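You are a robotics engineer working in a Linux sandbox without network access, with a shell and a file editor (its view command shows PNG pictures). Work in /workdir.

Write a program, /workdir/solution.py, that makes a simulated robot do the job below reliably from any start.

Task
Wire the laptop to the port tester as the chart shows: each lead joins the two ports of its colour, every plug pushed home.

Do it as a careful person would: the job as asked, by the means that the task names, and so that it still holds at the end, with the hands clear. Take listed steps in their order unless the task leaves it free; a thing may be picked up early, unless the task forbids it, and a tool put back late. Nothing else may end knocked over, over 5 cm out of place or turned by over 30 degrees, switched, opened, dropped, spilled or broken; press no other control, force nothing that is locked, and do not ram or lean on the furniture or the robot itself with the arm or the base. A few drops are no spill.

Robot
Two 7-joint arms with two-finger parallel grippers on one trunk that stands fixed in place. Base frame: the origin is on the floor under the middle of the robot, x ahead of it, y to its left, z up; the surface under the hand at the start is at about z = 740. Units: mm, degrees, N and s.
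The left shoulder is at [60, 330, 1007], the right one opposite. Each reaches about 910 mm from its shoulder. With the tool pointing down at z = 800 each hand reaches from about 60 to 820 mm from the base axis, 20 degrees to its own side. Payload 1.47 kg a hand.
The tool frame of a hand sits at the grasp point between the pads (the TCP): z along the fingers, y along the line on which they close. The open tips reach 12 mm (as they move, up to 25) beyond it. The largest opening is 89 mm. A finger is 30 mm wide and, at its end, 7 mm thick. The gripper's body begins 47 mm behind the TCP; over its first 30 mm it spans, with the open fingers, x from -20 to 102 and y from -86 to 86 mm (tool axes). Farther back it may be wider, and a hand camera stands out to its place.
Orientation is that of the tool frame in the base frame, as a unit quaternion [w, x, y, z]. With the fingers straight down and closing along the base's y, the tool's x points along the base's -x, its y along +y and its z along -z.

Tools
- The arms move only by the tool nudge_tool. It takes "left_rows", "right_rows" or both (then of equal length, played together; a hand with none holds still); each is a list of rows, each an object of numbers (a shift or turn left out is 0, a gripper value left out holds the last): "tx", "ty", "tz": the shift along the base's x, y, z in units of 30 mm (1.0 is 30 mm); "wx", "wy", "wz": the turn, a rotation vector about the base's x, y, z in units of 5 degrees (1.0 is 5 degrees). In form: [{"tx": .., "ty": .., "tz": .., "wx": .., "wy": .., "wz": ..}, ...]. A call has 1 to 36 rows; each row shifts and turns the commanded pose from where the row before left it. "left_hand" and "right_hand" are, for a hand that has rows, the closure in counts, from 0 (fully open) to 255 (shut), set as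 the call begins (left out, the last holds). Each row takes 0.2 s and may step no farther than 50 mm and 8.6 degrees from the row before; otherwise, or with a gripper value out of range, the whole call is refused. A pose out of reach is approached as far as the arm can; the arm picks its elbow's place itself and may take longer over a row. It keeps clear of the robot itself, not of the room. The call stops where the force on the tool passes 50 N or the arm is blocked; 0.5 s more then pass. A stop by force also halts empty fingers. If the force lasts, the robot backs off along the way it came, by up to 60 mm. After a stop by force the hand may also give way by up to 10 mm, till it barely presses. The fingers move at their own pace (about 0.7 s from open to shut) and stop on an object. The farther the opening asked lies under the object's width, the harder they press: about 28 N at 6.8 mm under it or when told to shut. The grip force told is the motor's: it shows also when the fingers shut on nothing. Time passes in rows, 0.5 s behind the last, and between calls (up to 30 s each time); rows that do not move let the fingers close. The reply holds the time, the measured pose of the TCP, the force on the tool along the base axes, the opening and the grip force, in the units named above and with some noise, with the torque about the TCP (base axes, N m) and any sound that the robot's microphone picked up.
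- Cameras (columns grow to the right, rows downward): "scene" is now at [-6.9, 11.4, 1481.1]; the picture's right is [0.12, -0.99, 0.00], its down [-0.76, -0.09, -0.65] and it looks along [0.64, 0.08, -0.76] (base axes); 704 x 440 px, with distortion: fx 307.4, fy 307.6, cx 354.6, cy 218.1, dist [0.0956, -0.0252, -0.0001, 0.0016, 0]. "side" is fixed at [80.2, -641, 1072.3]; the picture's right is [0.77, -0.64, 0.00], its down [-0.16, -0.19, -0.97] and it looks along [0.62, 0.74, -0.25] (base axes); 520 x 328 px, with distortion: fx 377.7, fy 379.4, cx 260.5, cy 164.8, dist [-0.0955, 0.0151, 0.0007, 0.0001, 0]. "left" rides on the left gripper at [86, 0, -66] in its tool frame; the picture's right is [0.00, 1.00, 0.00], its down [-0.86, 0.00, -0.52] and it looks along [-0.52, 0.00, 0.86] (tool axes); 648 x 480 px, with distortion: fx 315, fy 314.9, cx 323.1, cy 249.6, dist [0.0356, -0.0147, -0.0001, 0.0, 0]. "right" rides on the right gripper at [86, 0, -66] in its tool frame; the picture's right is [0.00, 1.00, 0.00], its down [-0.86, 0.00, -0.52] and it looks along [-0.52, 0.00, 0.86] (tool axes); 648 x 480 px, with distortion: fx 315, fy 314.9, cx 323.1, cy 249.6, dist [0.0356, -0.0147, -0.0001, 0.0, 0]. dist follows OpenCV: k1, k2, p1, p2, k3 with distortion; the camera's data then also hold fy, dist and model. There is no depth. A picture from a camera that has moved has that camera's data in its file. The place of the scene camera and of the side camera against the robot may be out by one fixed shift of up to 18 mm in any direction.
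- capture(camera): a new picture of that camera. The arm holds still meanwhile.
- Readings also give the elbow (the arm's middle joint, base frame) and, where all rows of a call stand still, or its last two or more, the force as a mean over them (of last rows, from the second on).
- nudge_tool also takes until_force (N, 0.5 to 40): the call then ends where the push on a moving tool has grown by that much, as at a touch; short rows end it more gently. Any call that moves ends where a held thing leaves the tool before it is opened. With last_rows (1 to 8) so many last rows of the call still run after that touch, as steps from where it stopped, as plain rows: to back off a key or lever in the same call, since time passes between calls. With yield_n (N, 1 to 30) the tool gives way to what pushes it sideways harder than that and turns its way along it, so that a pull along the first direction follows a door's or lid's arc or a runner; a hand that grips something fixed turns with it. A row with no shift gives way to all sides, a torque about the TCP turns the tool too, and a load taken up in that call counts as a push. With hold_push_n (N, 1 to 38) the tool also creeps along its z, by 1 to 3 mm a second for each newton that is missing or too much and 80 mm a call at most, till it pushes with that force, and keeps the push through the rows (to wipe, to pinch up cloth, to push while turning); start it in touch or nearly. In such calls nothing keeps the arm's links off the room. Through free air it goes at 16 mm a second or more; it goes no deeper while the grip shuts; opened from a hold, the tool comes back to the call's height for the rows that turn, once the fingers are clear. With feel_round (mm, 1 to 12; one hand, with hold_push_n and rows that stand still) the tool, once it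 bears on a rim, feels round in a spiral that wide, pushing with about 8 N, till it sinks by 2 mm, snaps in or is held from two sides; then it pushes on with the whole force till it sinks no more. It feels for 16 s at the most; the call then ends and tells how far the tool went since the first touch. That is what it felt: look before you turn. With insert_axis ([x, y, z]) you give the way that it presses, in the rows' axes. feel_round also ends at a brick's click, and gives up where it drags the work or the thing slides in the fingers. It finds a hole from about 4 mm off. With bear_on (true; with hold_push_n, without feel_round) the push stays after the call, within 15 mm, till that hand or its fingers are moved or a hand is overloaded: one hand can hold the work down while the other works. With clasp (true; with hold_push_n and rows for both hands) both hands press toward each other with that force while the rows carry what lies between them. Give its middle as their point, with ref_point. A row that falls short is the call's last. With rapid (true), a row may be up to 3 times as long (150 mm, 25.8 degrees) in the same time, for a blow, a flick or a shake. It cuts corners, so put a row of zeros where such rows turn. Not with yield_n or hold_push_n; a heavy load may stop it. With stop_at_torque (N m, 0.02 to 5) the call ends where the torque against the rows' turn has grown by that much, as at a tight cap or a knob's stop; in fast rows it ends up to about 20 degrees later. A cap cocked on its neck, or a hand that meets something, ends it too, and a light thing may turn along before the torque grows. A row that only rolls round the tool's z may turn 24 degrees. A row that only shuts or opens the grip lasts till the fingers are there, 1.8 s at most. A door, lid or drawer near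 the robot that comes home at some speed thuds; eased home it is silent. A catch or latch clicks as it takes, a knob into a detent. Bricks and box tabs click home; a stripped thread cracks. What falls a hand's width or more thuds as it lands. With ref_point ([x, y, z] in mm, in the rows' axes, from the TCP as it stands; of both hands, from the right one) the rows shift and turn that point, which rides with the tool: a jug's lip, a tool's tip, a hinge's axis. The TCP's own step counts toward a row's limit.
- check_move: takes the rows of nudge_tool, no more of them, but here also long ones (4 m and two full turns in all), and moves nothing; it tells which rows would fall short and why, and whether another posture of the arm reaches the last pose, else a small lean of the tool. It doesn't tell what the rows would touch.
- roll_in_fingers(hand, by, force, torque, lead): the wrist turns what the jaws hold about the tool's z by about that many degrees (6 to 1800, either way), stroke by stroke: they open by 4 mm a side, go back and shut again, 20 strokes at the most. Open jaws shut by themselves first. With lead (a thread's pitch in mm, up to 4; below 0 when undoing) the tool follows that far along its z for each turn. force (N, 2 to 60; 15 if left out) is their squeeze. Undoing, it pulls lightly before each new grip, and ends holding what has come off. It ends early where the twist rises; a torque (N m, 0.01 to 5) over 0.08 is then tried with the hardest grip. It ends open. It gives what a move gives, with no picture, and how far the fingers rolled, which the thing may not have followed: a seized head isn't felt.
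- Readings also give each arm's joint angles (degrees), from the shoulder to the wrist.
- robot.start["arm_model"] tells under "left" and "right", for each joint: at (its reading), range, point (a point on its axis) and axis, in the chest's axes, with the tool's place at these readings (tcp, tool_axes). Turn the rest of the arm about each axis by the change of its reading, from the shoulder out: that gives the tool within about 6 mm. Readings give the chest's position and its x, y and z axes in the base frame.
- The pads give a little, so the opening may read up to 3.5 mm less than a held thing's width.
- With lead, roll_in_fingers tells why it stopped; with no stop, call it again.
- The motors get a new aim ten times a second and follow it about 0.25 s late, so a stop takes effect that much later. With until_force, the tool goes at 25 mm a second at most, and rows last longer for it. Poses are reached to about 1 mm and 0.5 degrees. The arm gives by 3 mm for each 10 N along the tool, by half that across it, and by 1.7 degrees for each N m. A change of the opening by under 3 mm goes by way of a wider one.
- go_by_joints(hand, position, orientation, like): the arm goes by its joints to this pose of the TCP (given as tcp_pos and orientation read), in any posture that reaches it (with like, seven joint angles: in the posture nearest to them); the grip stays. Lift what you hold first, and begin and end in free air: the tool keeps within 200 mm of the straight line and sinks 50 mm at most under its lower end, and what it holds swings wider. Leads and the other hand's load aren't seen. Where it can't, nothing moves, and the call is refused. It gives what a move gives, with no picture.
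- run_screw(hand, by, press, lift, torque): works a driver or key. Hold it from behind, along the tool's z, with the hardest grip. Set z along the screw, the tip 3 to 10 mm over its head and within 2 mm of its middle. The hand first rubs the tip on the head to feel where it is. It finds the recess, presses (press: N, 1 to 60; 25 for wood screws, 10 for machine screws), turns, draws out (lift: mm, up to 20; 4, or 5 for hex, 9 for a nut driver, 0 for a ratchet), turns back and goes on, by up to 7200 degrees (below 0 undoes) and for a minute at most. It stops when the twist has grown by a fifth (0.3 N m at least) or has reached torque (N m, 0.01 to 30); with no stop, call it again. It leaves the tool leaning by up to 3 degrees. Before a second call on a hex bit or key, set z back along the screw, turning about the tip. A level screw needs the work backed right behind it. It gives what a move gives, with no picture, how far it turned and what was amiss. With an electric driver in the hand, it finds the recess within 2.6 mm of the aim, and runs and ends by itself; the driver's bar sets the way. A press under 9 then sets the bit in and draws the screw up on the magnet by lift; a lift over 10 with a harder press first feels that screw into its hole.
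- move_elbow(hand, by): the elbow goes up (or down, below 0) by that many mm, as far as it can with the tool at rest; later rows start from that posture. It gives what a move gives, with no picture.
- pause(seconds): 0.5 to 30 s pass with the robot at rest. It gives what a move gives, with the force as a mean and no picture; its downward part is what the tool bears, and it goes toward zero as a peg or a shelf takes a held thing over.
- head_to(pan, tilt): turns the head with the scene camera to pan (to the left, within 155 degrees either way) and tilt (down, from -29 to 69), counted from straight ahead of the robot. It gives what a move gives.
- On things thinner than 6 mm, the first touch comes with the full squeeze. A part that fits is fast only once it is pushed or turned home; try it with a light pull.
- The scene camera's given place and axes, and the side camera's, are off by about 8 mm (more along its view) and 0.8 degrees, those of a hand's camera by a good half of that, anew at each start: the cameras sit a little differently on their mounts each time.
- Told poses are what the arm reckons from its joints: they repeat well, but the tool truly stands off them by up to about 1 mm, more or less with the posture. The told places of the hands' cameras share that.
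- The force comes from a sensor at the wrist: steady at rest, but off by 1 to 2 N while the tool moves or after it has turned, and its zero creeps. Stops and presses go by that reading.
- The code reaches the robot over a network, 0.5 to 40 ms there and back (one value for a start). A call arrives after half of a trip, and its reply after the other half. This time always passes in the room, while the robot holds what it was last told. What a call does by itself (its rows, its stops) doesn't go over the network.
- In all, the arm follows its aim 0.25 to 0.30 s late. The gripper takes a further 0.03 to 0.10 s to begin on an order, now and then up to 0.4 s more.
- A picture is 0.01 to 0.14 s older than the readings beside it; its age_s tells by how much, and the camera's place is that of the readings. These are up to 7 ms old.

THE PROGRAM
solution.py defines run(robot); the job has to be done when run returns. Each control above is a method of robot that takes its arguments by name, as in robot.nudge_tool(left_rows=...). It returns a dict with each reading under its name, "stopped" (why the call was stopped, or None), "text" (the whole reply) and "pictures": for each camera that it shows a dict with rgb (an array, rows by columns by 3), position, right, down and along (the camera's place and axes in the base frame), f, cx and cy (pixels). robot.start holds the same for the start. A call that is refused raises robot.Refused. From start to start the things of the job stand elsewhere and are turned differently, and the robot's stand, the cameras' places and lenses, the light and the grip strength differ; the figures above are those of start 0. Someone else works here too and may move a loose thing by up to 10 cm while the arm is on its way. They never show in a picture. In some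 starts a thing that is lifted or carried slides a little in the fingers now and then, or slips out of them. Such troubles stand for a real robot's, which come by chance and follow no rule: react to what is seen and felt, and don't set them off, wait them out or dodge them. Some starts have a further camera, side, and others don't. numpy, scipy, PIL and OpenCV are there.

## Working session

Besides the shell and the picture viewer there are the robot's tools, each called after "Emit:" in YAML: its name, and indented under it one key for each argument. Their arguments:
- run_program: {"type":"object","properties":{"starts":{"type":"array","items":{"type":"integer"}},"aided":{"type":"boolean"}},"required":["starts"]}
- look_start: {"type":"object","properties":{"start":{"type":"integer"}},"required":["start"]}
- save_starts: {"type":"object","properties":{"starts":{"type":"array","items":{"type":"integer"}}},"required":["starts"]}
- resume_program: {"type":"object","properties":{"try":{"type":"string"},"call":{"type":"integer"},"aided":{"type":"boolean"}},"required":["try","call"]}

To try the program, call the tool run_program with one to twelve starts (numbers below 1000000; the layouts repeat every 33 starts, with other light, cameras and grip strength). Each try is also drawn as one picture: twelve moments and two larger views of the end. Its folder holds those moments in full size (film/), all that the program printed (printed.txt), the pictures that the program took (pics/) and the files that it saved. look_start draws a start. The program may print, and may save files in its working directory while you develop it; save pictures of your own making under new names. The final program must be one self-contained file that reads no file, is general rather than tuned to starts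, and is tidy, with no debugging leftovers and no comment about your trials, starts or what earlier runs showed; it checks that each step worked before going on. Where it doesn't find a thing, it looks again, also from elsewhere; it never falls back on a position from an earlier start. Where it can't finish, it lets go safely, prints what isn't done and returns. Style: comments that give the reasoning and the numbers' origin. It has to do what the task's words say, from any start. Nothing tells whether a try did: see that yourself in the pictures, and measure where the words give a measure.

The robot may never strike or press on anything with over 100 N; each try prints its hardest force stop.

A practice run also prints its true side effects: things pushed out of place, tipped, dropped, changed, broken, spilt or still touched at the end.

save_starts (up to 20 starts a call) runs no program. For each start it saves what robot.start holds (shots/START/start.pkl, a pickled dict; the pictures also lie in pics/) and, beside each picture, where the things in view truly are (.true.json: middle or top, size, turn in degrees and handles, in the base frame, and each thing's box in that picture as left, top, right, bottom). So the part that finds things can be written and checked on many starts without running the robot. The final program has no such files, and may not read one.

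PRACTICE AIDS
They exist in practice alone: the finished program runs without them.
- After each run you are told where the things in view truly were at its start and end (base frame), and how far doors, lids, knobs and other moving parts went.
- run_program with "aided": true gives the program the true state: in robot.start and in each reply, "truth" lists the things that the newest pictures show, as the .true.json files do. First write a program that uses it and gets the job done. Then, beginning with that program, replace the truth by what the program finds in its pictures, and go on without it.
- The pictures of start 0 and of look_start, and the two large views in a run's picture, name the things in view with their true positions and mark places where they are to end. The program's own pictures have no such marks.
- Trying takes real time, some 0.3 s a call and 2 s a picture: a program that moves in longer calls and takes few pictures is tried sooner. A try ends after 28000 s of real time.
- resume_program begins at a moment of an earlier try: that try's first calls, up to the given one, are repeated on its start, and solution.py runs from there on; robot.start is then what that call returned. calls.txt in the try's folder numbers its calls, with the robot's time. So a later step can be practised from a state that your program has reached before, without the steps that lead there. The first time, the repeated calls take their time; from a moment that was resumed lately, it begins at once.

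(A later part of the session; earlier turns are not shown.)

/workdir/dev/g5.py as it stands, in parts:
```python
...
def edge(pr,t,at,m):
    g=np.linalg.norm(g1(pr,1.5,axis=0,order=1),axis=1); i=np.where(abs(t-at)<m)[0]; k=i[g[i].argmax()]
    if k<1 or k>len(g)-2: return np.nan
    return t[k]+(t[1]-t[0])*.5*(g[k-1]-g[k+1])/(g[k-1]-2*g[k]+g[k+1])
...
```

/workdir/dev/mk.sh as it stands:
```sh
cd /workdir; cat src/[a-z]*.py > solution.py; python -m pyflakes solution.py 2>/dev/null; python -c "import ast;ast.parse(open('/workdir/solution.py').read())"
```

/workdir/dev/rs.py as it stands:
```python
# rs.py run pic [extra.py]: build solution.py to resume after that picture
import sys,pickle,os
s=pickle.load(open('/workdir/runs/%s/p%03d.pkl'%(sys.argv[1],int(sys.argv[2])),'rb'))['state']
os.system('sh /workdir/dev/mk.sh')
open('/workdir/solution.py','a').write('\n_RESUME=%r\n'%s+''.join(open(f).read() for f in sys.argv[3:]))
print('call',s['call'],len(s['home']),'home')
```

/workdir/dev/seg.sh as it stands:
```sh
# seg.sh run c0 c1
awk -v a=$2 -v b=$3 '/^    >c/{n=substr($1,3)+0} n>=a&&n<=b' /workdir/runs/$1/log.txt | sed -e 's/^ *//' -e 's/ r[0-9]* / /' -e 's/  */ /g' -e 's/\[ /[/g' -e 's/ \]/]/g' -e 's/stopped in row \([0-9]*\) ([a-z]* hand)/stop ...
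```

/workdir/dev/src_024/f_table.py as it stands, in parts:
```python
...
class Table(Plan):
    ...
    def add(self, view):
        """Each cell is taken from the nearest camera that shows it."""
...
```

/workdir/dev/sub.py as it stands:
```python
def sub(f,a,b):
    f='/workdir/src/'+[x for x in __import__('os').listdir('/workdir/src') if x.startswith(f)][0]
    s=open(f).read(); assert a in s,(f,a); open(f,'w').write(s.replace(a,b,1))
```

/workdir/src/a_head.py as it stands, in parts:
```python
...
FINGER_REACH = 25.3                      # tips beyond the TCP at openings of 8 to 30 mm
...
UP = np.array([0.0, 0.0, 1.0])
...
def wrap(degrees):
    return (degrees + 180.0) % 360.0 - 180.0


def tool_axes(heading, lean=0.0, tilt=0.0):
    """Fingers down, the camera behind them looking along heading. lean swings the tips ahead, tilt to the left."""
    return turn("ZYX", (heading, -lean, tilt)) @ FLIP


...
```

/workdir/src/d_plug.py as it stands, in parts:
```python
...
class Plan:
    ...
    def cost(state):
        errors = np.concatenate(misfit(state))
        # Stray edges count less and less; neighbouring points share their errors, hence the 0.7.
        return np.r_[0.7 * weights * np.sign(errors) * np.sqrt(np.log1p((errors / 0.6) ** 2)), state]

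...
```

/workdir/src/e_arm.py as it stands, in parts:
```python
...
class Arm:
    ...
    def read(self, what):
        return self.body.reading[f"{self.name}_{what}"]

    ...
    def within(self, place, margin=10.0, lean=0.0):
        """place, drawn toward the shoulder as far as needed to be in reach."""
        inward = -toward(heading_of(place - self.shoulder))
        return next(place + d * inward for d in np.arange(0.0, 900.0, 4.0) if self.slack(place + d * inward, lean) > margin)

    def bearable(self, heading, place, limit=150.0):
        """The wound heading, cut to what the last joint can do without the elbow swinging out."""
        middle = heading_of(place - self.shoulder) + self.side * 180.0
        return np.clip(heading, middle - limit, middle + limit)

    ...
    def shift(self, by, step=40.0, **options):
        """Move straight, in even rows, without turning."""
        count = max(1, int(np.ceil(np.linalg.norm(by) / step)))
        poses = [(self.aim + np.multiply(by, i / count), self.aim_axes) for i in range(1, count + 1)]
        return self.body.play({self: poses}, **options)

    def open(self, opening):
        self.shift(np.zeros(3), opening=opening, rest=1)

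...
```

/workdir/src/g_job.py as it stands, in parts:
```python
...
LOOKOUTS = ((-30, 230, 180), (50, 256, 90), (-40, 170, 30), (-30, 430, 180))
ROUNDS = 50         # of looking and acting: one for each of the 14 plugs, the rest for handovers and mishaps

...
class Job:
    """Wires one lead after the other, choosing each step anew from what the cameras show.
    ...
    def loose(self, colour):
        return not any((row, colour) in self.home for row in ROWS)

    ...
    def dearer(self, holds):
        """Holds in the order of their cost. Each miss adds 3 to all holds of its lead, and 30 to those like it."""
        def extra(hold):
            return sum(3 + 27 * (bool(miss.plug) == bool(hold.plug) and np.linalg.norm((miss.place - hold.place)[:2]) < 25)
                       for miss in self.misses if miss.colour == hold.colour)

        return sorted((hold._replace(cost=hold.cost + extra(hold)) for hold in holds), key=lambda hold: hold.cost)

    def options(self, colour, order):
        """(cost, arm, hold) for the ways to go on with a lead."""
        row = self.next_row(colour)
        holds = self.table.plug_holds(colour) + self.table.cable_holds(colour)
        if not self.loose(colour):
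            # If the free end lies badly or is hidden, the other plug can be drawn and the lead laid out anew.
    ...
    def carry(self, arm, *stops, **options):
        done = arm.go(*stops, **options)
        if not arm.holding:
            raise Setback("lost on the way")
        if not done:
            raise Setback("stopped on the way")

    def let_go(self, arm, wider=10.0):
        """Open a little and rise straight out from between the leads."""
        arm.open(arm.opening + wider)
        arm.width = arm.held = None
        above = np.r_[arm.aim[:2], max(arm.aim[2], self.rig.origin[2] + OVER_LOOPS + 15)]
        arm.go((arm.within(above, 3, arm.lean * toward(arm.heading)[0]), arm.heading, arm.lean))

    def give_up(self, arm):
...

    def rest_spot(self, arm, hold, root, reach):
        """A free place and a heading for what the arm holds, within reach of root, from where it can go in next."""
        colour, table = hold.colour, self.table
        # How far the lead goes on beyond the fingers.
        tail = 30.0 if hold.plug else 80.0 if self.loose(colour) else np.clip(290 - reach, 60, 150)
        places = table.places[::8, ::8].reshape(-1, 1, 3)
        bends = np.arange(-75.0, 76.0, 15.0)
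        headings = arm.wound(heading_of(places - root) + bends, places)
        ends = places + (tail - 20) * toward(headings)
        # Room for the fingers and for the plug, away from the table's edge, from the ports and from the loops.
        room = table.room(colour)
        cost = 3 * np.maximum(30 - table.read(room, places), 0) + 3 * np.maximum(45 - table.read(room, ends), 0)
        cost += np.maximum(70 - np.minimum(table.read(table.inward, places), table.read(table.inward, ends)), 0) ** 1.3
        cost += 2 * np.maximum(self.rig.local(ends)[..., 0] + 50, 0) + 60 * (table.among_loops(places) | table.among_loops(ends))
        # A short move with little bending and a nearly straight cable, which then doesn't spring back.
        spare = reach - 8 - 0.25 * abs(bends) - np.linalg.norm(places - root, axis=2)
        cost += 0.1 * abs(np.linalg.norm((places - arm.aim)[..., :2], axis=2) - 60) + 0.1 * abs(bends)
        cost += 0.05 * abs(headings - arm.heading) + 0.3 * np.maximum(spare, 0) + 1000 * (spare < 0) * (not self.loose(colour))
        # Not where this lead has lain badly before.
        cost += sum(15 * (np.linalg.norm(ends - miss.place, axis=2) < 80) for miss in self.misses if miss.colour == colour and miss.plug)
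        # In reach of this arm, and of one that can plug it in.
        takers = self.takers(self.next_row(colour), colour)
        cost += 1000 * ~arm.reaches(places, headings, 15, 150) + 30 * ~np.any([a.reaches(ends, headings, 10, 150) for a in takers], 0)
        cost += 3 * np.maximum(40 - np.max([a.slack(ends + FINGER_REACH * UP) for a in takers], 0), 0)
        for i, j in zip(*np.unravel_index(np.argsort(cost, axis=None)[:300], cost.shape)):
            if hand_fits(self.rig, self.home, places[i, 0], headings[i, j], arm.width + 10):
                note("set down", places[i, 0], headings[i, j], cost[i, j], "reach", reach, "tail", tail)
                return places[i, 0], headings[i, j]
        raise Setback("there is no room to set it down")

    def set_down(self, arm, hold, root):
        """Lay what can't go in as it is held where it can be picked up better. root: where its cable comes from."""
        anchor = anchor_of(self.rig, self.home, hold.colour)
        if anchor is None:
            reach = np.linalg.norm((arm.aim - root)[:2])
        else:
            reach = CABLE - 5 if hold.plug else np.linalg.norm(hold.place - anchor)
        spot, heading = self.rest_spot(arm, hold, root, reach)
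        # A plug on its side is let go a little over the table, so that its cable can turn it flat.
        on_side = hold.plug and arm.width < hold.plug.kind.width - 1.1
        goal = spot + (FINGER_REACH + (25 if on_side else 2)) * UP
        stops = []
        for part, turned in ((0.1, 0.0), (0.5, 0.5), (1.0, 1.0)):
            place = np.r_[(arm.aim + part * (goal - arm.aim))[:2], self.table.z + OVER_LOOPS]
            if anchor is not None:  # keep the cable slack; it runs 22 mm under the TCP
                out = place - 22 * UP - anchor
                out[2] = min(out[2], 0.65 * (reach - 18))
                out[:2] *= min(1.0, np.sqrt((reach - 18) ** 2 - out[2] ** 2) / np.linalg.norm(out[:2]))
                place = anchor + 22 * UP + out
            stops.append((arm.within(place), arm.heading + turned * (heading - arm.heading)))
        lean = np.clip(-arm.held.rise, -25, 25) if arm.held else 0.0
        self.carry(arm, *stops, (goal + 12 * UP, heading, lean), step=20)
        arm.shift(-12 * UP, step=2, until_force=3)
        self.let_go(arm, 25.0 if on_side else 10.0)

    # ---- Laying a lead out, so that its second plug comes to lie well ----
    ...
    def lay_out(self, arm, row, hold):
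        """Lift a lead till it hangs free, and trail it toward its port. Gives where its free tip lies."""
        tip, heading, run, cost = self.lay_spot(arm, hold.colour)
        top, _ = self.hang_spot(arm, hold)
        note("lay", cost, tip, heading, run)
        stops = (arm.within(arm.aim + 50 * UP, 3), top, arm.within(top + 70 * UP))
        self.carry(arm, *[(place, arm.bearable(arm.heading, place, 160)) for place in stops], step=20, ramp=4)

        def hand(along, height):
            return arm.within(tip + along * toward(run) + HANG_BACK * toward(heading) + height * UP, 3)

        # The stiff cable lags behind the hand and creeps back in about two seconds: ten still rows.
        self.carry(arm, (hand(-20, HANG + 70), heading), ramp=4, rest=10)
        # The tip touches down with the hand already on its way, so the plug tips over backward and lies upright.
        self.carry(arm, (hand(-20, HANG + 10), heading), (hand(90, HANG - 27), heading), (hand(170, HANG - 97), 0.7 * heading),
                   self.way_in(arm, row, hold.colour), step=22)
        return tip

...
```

Emit:
run_program:
  starts: [1]
  aided: true

```text
start 1: the program ran to its end; ended at 129 s after 41 calls; force stops 0; side effects: none; picture: runs/028_start1/film.png
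truly, at the start (base frame, mm): yellow lead middle [715.0, -351.0, 743.0]; yellow plug middle [866.0, -337.0, 746.0], turned -84.0 degrees; yellow plug middle [564.0, -366.0, 746.0], turned -84.0 degrees; blue lead middle [759.0, 322.0, 743.0]; blue plug middle [913.0, 319.0, 746.0], turned -90.0 degrees; blue plug middle [606.0, 322.0, 746.0], turned -90.0 degrees; purple lead middle [607.0, 162.0, 743.0]; purple plug middle [758.0, 147.0, 745.0], turned -95.0 degrees; purple plug middle [456.0, 173.0, 745.0], turned -95.0 degrees; red lead middle [669.0, -477.0, 743.0]; red plug middle [820.0, -467.0, 745.0], turned -86.0 degrees; red plug middle [518.0, -487.0, 745.0], turned -86.0 degrees; white lead middle [679.0, 269.0, 743.0]; white plug middle [830.0, 277.0, 745.0], turned -88.0 degrees; white plug middle [527.0, 264.0, 745.0], turned -88.0 degrees; orange lead middle [595.0, -324.0, 743.0]
truly, at the end (base frame, mm): yellow lead middle [715.0, -351.0, 743.0]; yellow plug middle [866.0, -337.0, 746.0], turned -84.0 degrees; yellow plug middle [564.0, -366.0, 746.0], turned -84.0 degrees; blue lead middle [759.0, 322.0, 743.0]; blue plug middle [913.0, 319.0, 746.0], turned -90.0 degrees; blue plug middle [606.0, 322.0, 746.0], turned -90.0 degrees; purple lead middle [607.0, 162.0, 743.0]; purple plug middle [758.0, 147.0, 745.0], turned -95.0 degrees; purple plug middle [456.0, 173.0, 745.0], turned -95.0 degrees; red lead middle [669.0, -477.0, 743.0]; red plug middle [820.0, -467.0, 745.0], turned -86.0 degrees; red plug middle [518.0, -487.0, 745.0], turned -86.0 degrees; white lead middle [679.0, 269.0, 743.0]; white plug middle [830.0, 277.0, 745.0], turned -88.0 degrees; white plug middle [527.0, 264.0, 745.0], turned -88.0 degrees; orange lead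 middle [595.0, -324.0, 743.0]
490 450 90 -55 [   5.    1.  -21.  128.    0.   52. -106.] True -55 None [ -73.   41.   43.  161.  -14.  -55. -125.] 1204 True [-101.   11.   88.  128.  -14.   52.  -95.]
490 450 270 55 [-19.   0.   3. 128.  -0.  51.  75.] True 55 None [-11.   8.  -9. 151. 150.  36. -76.] 1291 True [-18.   0.   2. 128.   0.  51.  74.]
490 250 90 -55 [ -1.  -1.  11. 130.   0.  51. -80.] True -55 None [-108.  -47.  128.  163.    0.  -61.  -45.] 1183 True [-23.  -2.  34. 130.   1.  51. -80.]
490 250 260 55 [-22.  -2.  33. 130.   1.  51.  90.] True 55 None [ 11.  31.   0. 162.   1. -68.  90.] 1232 True [ -4.  -1.  14. 130.   1.  51.  90.]
490 50 100 -55 [  6.  14.  29. 113.  -8.  55. -41.] True -55 None [  32.   21.   15.  133. -104.   49.   56.] 1263 True [  8.  14.  27. 113.  -7.  55. -42.]
490 50 260 55 [ 24.  12.  10. 113.  -2.  54. 115.] True 55 None [ 95.  46. -48. 148.  20. -38. 128.] 1187 True [ 82.  19. -54. 113.  19.  57. 100.]
490 -150 100 -55 [ 33.  40.  23.  75. -16.  68. -24.] True -55 None [ 65.  42.  -5.  98. -75.  50.  39.] 1191 True [ 33.  40.  22.  75. -15.  68. -24.]
490 -150 260 55 [ 52.  38.  -6.  75.   4.  68. 126.] True 55 None [109.  63. -62. 117. -10.  -5. 172.] 1116 True [ 60.  39. -18.  74.  12.  68. 122.]
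490 350 180 55 [ 30.  -3. -32. 132.  -2.  51.  -1.] True 55 None [  4.  32. -33. 118.  62.  84. -66.] 1231 True [ 33.  -3. -36. 132.  -2.  51.  -1.]
490 350 180 -55 [ 33.  -3. -36. 132.  -2.  51.  -1.] True -55 None [ 51.  29. -32. 125. -42.  60.  51.] 1241 True [ 34.  -3. -37. 131.  -2.  51.  -1.]
490 0 140 -55 [ 53.  18. -17. 106.   6.  57.  -7.] True -55 None [ 80.  44. -30. 101. -37.  62.  39.] 1185 True [ 52.  18. -16. 106.   6.  57.  -7.]
490 0 220 55 [ 62.  19. -28. 106.  11.  57.  70.] True 55 None [ 42.  20.  -6. 132. 152.  29. -72.] 1265 True [ 54.  18. -18. 106.   7.  56.  73.]
```

```bash
cd /workdir && python - <<'E'
import glob,json,collections
D=collections.defaultdict(set)
for f in glob.glob('shots/*/pics/*.true.json'):
    t=json.load(open(f)); t=t if isinstance(t,list) else t.get('things',t)
    for o in t:
        n=o['name']
        if 'plug' in n or 'lead' in n: continue
        D[n].add((tuple(o.get('centre',o.get('top',[0,0,0]))),tuple(o.get('size',[]))))
for n,v in D.items():
    v=sorted(v); print(n,len(v),v[:3])
E
```

```text
(no output)
```

View /workdir/runs/027_start19/film.png

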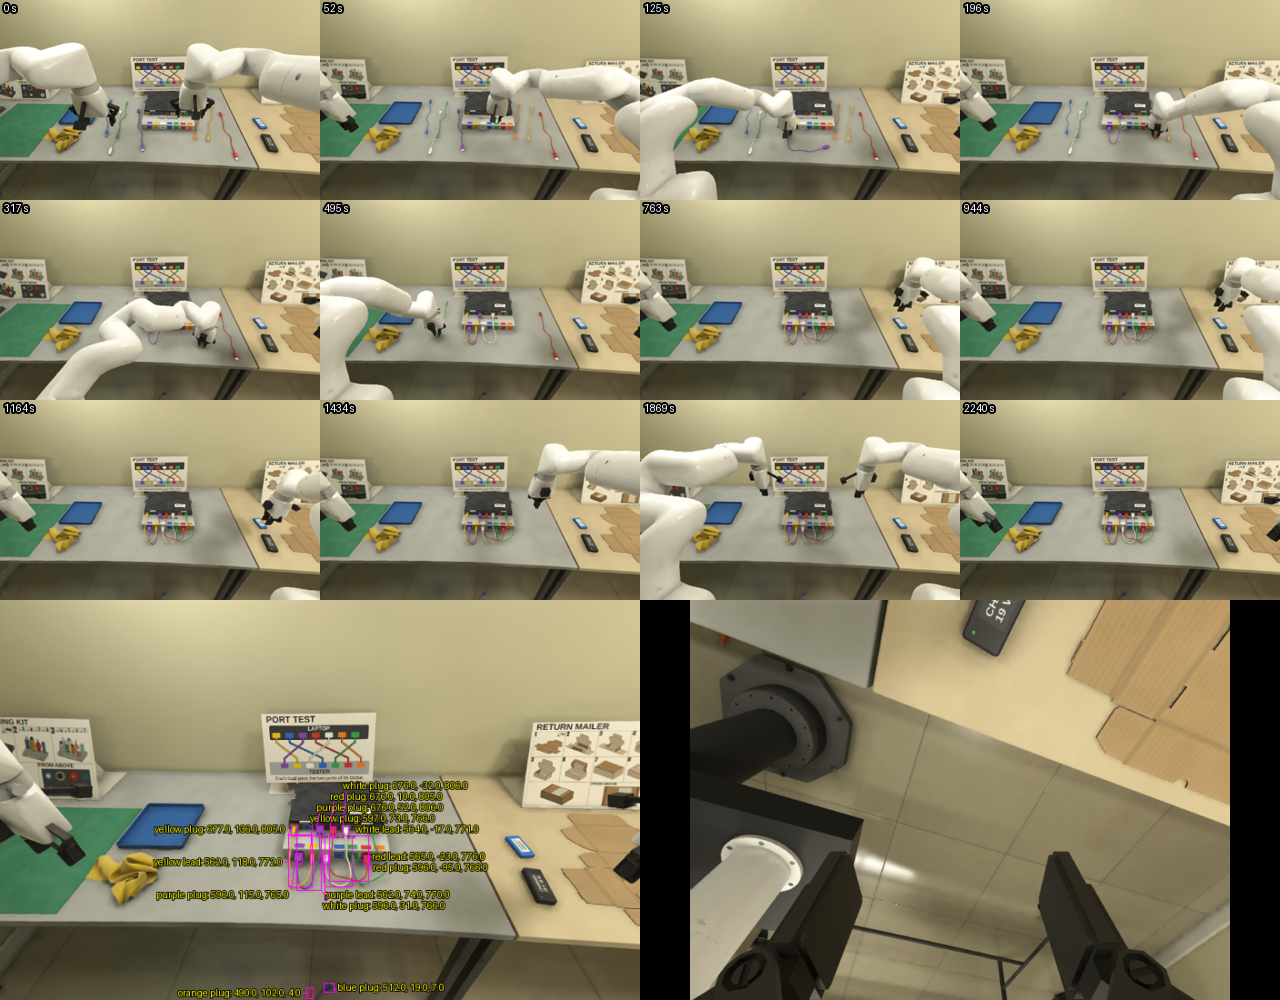

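```bash
cd /workdir && cat > /tmp/e.py <<'E'
exec(open('/workdir/dev/sub.py').read())
sub('g','''    def rest_spot(self, arm, hold, root, reach):''','''    def rest_spot(self, arm, hold, root, reach, on_side):''')
sub('g','''        # Not where this lead has lain badly before.
''','''        # To be rolled over, a plug lies along the table's edge: the hand then tilts out over that edge.
        cost += 0.7 * on_side * abs(abs(wrap(headings)) - 90)
        # Not where this lead has lain badly before.
''')
sub('g','''        spot, heading = self.rest_spot(arm, hold, root, reach)
        # A plug on its side is let go a little over the table, so that its cable can turn it flat.
        on_side = hold.plug and arm.width < hold.plug.kind.width - 1.1
        goal = spot + (FINGER_REACH + (25 if on_side else 2)) * UP
''','''        on_side = bool(hold.plug) and arm.width < hold.plug.kind.width - 1.1
        spot, heading = self.rest_spot(arm, hold, root, reach, on_side)
        goal = spot + (FINGER_REACH + 2) * UP
''')
sub('g','''        lean = np.clip(-arm.held.rise, -25, 25) if arm.held else 0.0
        self.carry(arm, *stops, (goal + 12 * UP, heading, lean), step=20)
        arm.shift(-12 * UP, step=2, until_force=3)
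        self.let_go(arm, 25.0 if on_side else 10.0)
''','''        lean, tilt = np.clip(-arm.held.rise, -25, 25) if arm.held else 0.0, 0.0
        if on_side:
            tilt = -np.copysign(ROLL_OVER, wrap(heading))
            stops.append((*stops[-1], 0.0, tilt))
            goal = spot + 20 * UP - FINGER_REACH * tool_axes(heading, 0.0, tilt)[:, 2]  # the knuckles hang 16 mm lower
        self.carry(arm, *stops, (goal + 12 * UP, heading, lean, tilt), step=20)
        arm.shift(-12 * UP, step=2, until_force=3)
        self.let_go(arm)
''')
sub('g','''        arm.width = arm.held = None
        above =''','''        arm.width = arm.held = None
        if abs(arm.tilt) > 10:  # the plug lies on the lower finger, which is drawn out from under it
            arm.shift(-60 * arm.aim_axes[:, 2])
        above =''')
sub('g','''ROUNDS = 50  ''','''ROLL_OVER = 55.0    # a plug on its side tips flat beyond atan(height / width), which is 41 degrees at most
ROUNDS = 50  ''')
sub('g','''        """Holds in the order of their cost. Each miss adds 3 to all holds of its lead, and 30 to those like it."""
        def extra(hold):
            return sum(3 + 27 * (bool(miss.plug) == bool(hold.plug) and np.linalg.norm((miss.place - hold.place)[:2]) < 25)
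                       for miss in self.misses if miss.colour == hold.colour)

        return sorted((hold._replace(cost=hold.cost + extra(hold)) for hold in holds), key=lambda hold: hold.cost)
''','''        """Holds in the order of their cost. Each miss adds 3 to all holds of its lead, and 30 to those like it.

        What has been missed four times is something else of that colour, and is left alone.
        """
        priced = []
        for hold in holds:
            alike = [bool(miss.plug) == bool(hold.plug) and np.linalg.norm((miss.place - hold.place)[:2]) < 25
                     for miss in self.misses if miss.colour == hold.colour]
            if sum(alike) < 4:
                priced.append(hold._replace(cost=hold.cost + 3 * len(alike) + 27 * sum(alike)))
        return sorted(priced, key=lambda hold: hold.cost)
''')
sub('g','''        stops = (arm.within(arm.aim + 50 * UP, 3), top, arm.within(top + 70 * UP))
        self.carry(arm, *[(place, arm.bearable(arm.heading, place, 160)) for place in stops], step=20, ramp=4)
''','''        stops = [(place, arm.bearable(arm.heading, place, 160))
                 for place in (arm.within(arm.aim + 50 * UP, 3), top, arm.within(top + 70 * UP))]
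        # It is turned round there too: a lead that falls near the edge may spring off the table.
        self.carry(arm, *stops, (stops[-1][0], arm.bearable(heading, stops[-1][0], 145)), step=20, ramp=4)
''')
E
python /tmp/e.py; cat > /tmp/x.py <<'E'
ROUNDS=4
E
python dev/rs.py 027_start1 70 /tmp/x.py
```

```text
call 263 8 home
```

Emit:
resume_program:
  try: "027_start1"
  call: 263
  aided: true

```text
start 1: the program ran to its end; ended at 766 s after 97 calls; force stops 0; side effects: none; picture: runs/029_start1/film.png
truly, at the start (base frame, mm): yellow lead middle [715.0, -351.0, 743.0]; yellow plug middle [866.0, -337.0, 746.0], turned -84.0 degrees; yellow plug middle [564.0, -366.0, 746.0], turned -84.0 degrees; blue lead middle [759.0, 322.0, 743.0]; blue plug middle [913.0, 319.0, 746.0], turned -90.0 degrees; blue plug middle [606.0, 322.0, 746.0], turned -90.0 degrees; purple lead middle [607.0, 162.0, 743.0]; purple plug middle [758.0, 147.0, 745.0], turned -95.0 degrees; purple plug middle [456.0, 173.0, 745.0], turned -95.0 degrees; red lead middle [669.0, -477.0, 743.0]; red plug middle [820.0, -467.0, 745.0], turned -86.0 degrees; red plug middle [518.0, -487.0, 745.0], turned -86.0 degrees; white lead middle [679.0, 269.0, 743.0]; white plug middle [830.0, 277.0, 745.0], turned -88.0 degrees; white plug middle [527.0, 264.0, 745.0], turned -88.0 degrees; orange lead middle [595.0, -324.0, 743.0]
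truly, at the end (base frame, mm): yellow lead middle [564.0, 18.0, 768.0]; yellow plug middle [597.0, -27.0, 766.0], turned -91.0 degrees; yellow plug middle [677.0, 36.0, 806.0], turned 90.0 degrees; blue lead middle [565.0, -50.0, 769.0]; blue plug middle [598.0, -111.0, 766.0], turned -90.0 degrees; blue plug middle [678.0, -6.0, 806.0], turned 90.0 degrees; purple lead middle [569.0, 2.0, 796.0]; purple plug middle [676.0, -48.0, 806.0], turned -90.0 degrees; purple plug middle [596.0, 15.0, 766.0], turned 90.0 degrees; red lead middle [563.0, -130.0, 779.0]; red plug middle [596.0, -195.0, 767.0], turned 90.0 degrees; red plug middle [676.0, -90.0, 806.0], turned -90.0 degrees; white lead middle [566.0, -114.0, 771.0]; white plug middle [676.0, -132.0, 806.0], turned -90.0 degrees; white plug middle [596.0, -70.0, 767.0], turned 91.0 degrees; orange lead middle [501.0, -317.0, 748.0]
Not done: the green plug is not in the tester; the green plug is not in the laptop; the orange plug is not in the laptop
```

```bash
cd /workdir && python dev/br.py -a '029_*' | cut -c1-300; python dev/rs.py 027_start13 87 /tmp/x.py
```

```text
== 029_start1

p4 c267 r red T z2.4 r1/91 q0.93 t0.95 w10.1 SETDOWN
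p8 c284 r red T z0.0 r-1/0 q0.92 t0.0 w16.1 lay32 h(0.2,2) in1 in11 s-2.0
p13 c309 l red L z0.7 r2/-0 q0.95 t-0.07 w16.1 l12 h(0.8,1) in0 in11 s-1.6
p18 c330 r orange T z0.0 r-0/0 q0.97 t-0.2 w13.2 lay16 h(1.2,5) in3 s-0.3
call 336 10 home
```

Emit:
resume_program:
  try: "027_start13"
  call: 336
  aided: true

```text
start 13: the program ran to its end; ended at 894 s after 89 calls; force stops 0; side effects: none; picture: runs/030_start13/film.png
truly, at the start (base frame, mm): yellow lead middle [666.0, -395.0, 746.0]; yellow plug middle [812.0, -366.0, 746.0], turned -92.0 degrees; yellow plug middle [537.0, -469.0, 746.0], turned -55.0 degrees; blue lead middle [711.0, 353.0, 747.0]; blue plug middle [860.0, 316.0, 746.0], turned -102.0 degrees; blue plug middle [560.0, 381.0, 746.0], turned -102.0 degrees; purple lead middle [630.0, 109.0, 743.0]; purple plug middle [781.0, 113.0, 745.0], turned -88.0 degrees; purple plug middle [479.0, 101.0, 745.0], turned -88.0 degrees; red lead middle [592.0, -430.0, 743.0]; red plug middle [743.0, -424.0, 745.0], turned -84.0 degrees; red plug middle [441.0, -442.0, 745.0], turned -83.0 degrees; white lead middle [643.0, 290.0, 743.0]; white plug middle [789.0, 328.0, 745.0], turned -76.0 degrees; white plug middle [495.0, 255.0, 745.0], turned -76.0 degrees; orange lead middle [683.0, -290.0, 743.0]
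truly, at the end (base frame, mm): yellow lead middle [563.0, 20.0, 770.0]; yellow plug middle [597.0, -27.0, 766.0], turned -88.0 degrees; yellow plug middle [677.0, 36.0, 806.0], turned 89.0 degrees; blue lead middle [566.0, -43.0, 774.0]; blue plug middle [598.0, -111.0, 767.0], turned 90.0 degrees; blue plug middle [678.0, -6.0, 806.0], turned -90.0 degrees; purple lead middle [563.0, -26.0, 769.0]; purple plug middle [676.0, -48.0, 806.0], turned -90.0 degrees; purple plug middle [596.0, 15.0, 766.0], turned 90.0 degrees; red lead middle [568.0, -122.0, 772.0]; red plug middle [676.0, -90.0, 806.0], turned -90.0 degrees; red plug middle [596.0, -195.0, 766.0], turned 90.0 degrees; white lead middle [567.0, -117.0, 769.0]; white plug middle [676.0, -132.0, 806.0], turned -90.0 degrees; white plug middle [596.0, -69.0, 766.0], turned 90.0 degrees; orange lead middle [557.0, -227.0, 743.0]
Not done: the orange plug is not in the tester; the orange plug is not in the laptop
```

```bash
cd /workdir && python dev/br.py -a '030_*' | cut -c1-300; python dev/rs.py 027_start10 143 /tmp/x.py
```

```text
== 030_start13

p4 c340 l blue L z0.2 r-1/-0 q0.92 t-0.34 w13.2 SETDOWN
p8 c358 l blue L z1.4 r13/-1 q0.90 t-0.06 w15.2 l13 lay4 h(-0.6,-3) in7 s-0.4
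p13 c381 r blue T z0.0 r0/-1 q0.96 t-0.1 w14.7 h(0.4,-2) in2 in15 s-1.6
p18 c403 r orange T z0.3 r-1/0 q0.98 t-0.44 w13.2 SETDOWN
call 554 13 home
```

Emit:
resume_program:
  try: "027_start10"
  call: 554
  aided: true

```text
start 10: the program ran to its end; ended at 1227 s after 48 calls; force stops 0; side effects: none; picture: runs/031_start10/film.png
truly, at the start (base frame, mm): yellow lead middle [624.0, -336.0, 743.0]; yellow plug middle [773.0, -310.0, 746.0], turned -81.0 degrees; yellow plug middle [472.0, -351.0, 746.0], turned -88.0 degrees; blue lead middle [625.0, 426.0, 743.0]; blue plug middle [777.0, 443.0, 746.0], turned -81.0 degrees; blue plug middle [472.0, 415.0, 746.0], turned -87.0 degrees; purple lead middle [675.0, 206.0, 743.0]; purple plug middle [826.0, 204.0, 745.0], turned -90.0 degrees; purple plug middle [523.0, 204.0, 745.0], turned -90.0 degrees; red lead middle [722.0, -277.0, 743.0]; red plug middle [868.0, -233.0, 745.0], turned -73.0 degrees; red plug middle [577.0, -319.0, 745.0], turned -75.0 degrees; white lead middle [732.0, 405.0, 743.0]; white plug middle [876.0, 450.0, 745.0], turned -72.0 degrees; white plug middle [586.0, 363.0, 745.0], turned -73.0 degrees; orange lead middle [601.0, -200.0, 743.0]
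truly, at the end (base frame, mm): yellow lead middle [589.0, 95.0, 782.0]; yellow plug middle [597.0, 73.0, 766.0], turned -91.0 degrees; yellow plug middle [677.0, 136.0, 806.0], turned 90.0 degrees; blue lead middle [570.0, 53.0, 765.0]; blue plug middle [598.0, -11.0, 766.0], turned -91.0 degrees; blue plug middle [678.0, 94.0, 806.0], turned 90.0 degrees; purple lead middle [570.0, 104.0, 798.0]; purple plug middle [596.0, 115.0, 765.0], turned 91.0 degrees; purple plug middle [676.0, 52.0, 806.0], turned -90.0 degrees; red lead middle [563.0, -44.0, 793.0]; red plug middle [676.0, 10.0, 807.0], turned -90.0 degrees; red plug middle [596.0, -95.0, 766.0], turned 90.0 degrees; white lead middle [566.0, -15.0, 770.0]; white plug middle [676.0, -32.0, 807.0], turned -90.0 degrees; white plug middle [596.0, 30.0, 767.0], turned 91.0 degrees; orange lead middle [567.0, -123.0, 795.0]
All seven leads are wired, every plug home.
```

```bash
cd /workdir && python dev/br.py -a '031_*' | cut -c1-300; cat > /tmp/y.py <<'E'
ROUNDS=3
_opt=Job.options; _U=[1]
def _options(j,colour,order):
    if _U[0] and not j.loose(colour):
        j.table.plugs=[p for p in j.table.plugs if p.colour!=colour]; j.table.cable_holds=lambda c: []
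    return _opt(j,colour,order)
Job.options=_options
_unp=Job.unplug
def _unplug(j,*a):
    _U[0]=0; return _unp(j,*a)
Job.unplug=_unplug
E
python dev/rs.py 024_start126 33 /tmp/y.py
```

```text
== 031_start10

p4 c558 l purple L z4.8 r-0/90 q0.99 t-0.02 w11.2 SETDOWN
p8 c574 l purple L z1.4 r4/1 q0.98 t-1.89 w20.0 h(0.6,1) in-0 in10 s-1.0
call 112 3 home
```

Emit:
resume_program:
  try: "024_start126"
  call: 112
  aided: true

```text
start 126: the program ran to its end; ended at 440 s after 94 calls; force stops 0; side effects: none; picture: runs/032_start126/film.png
truly, at the start (base frame, mm): yellow lead middle [740.0, -278.0, 743.0]; yellow plug middle [890.0, -261.0, 746.0], turned -84.0 degrees; yellow plug middle [589.0, -295.0, 746.0], turned -84.0 degrees; blue lead middle [704.0, 444.0, 743.0]; blue plug middle [858.0, 445.0, 746.0], turned -89.0 degrees; blue plug middle [551.0, 440.0, 746.0], turned -89.0 degrees; purple lead middle [620.0, 165.0, 743.0]; purple plug middle [766.0, 206.0, 745.0], turned -75.0 degrees; purple plug middle [478.0, 113.0, 745.0], turned -70.0 degrees; red lead middle [644.0, -315.0, 743.0]; red plug middle [795.0, -314.0, 745.0], turned -92.0 degrees; red plug middle [493.0, -328.0, 745.0], turned -82.0 degrees; white lead middle [690.0, 378.0, 743.0]; white plug middle [840.0, 395.0, 745.0], turned -84.0 degrees; white plug middle [539.0, 363.0, 745.0], turned -84.0 degrees; orange lead middle [705.0, -192.0, 743.0]
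truly, at the end (base frame, mm): yellow lead middle [740.0, -278.0, 743.0]; yellow plug middle [890.0, -261.0, 746.0], turned -84.0 degrees; yellow plug middle [589.0, -295.0, 746.0], turned -84.0 degrees; blue lead middle [565.0, 52.0, 771.0]; blue plug middle [598.0, -11.0, 766.0], turned -90.0 degrees; blue plug middle [678.0, 94.0, 806.0], turned 90.0 degrees; purple lead middle [563.0, 76.0, 768.0]; purple plug middle [676.0, 52.0, 806.0], turned -90.0 degrees; purple plug middle [597.0, 115.0, 766.0], turned 90.0 degrees; red lead middle [644.0, -315.0, 743.0]; red plug middle [795.0, -314.0, 745.0], turned -92.0 degrees; red plug middle [493.0, -328.0, 745.0], turned -82.0 degrees; white lead middle [494.0, 109.0, 749.0]; white plug middle [489.0, 243.0, 745.0], turned -23.0 degrees; white plug middle [597.0, 31.0, 766.0], turned 90.0 degrees; orange lead middle [705.0, -192.0, 743.0]
Not done: the yellow plug is not in the tester; the yellow plug is not in the laptop; the white plug is not in the laptop; the green plug is not in the tester; the green plug is not in the laptop; the red plug is not in the tester; the red plug is not in the laptop; the orange plug is not in the tester; the orange plug is not in the laptop
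```

```bash
cd /workdir && python dev/br.py -a '032_*' | cut -c1-300; sh dev/seg.sh 032_start126 122 134 220 | grep -v -E 'pic|survey'
```

```text
== 032_start126

p12 c128 l blue L UNPLUG t-0.3 w15.2 lay1 h(-0.8,0) in7 s-0.5
p18 c154 r blue T z0.0 r-0/-1 q0.96 t-0.0 w15.2 h(0.4,-3) in2 in14 s-0.8
p23 c175 l white T z0.0 r0/-1 q1.00 t0.4 w16.0 lay17 h(0.8,-2) in4 s-0.1
>c122 t254 l [569.9 159.3 1000.] h30 e [-0. 0.5 -0.4] [-0.2 0.2 0.1] F [0.2, -0.1, -0.5] w 0.0 [-1 13 22 96 -5 72 -128] 
>c122 t254 r [569.5 -180.7 1000.] h-30 e [0.3 -0.2 0.5] [0.1 0.2 -0.1] F [0.1, 0.2, 0.2] w 0.0 [-2 12 21 98 -4 72 -131] 
>c125 t259 l [660. 245.2 1000.] h90 e [0. 0.2 -0.3] [-0.2 0.1 0.] F [-0.2, -1.0, -1.1] w 0.0 [0 27 11 76 -5 78 -79] 
>c125 t259 r [659.4 -266.8 1000.] h-90 e [-0.1 -0.2 0.5] [0. -0.2 -0.3] F [-0.1, 0.4, 0.3] w 0.0 [-1 26 10 77 -5 77 -81] 
>c128 t266 l [580. 219.2 1000.] h180 e [-0.5 -0.3 -0.2] [-0.1 -0.1 0.1] F [0.1, -1.1, -1.4] w 0.0 [10 11 2 98 0 71 12] 
>c128 t266 r [579.5 -240.8 1000.] h-180 e [0.3 -0.4 0.2] [0. -0.1 -0.] F [-0.4, 0.4, 0.6] w 0.0 [8 10 2 99 0 71 10] 
# cover {('blue', 'purple'): 33, ('purple', 'blue'): 2}
# options yellow/r/p 89.5 white/l/p 91.7 blue/l/u 50.0 blue/r/u 51.7 green/l/p 99.0 red/r/p 95.6 orange/l/p 96.9 orange/r/p 95.9 {'yellow': 0.0, 'white': 8.0, 'green': 0.0, 'red': 10.0, 'orange': 12.0}
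# JOB left blue laptop UNPLUG
>c131 t273 r [400. -560. 1020.] h-160 e [0. -0.2 0.4] [0.1 -0.3 0.] F [-0.1, 0.0, 0.3] w 0.0 [-10 -14 -22 122 -5 71 -50] 
>c132 t279 l [670.2 94. 840.7] h-0 e [-1.3 -0.2 0.6] [0.1 0.1 0.3] F [0.5, 0.1, 0.2] w 22.8 [3 47 27 74 -22 64 -148] 
>c133 t282 l [669.9 93.9 824.9] h-0 e [-1. -0. -0.5] [0.1 0.1 0.2] F [0.1, 0.2, -0.1] w 22.8 [4 48 26 75 -22 62 -147] 
# touched -0.3
>c134 t283 l [669.6 93.9 824.7] h-0 e [-0.8 -0. -0.2] [0.1 0.1 -0.3] F [-0.3, 0.1, 0.1] w 15.2 [3 48 27 75 -22 62 -148] 
# grasp blue touched -0.3 w 15.2 27.6 59.3 lean 0.0
```

```bash
cd /workdir && sh dev/mk.sh; echo '_DROP=0.004' >> solution.py
```

```text
(no output)
```

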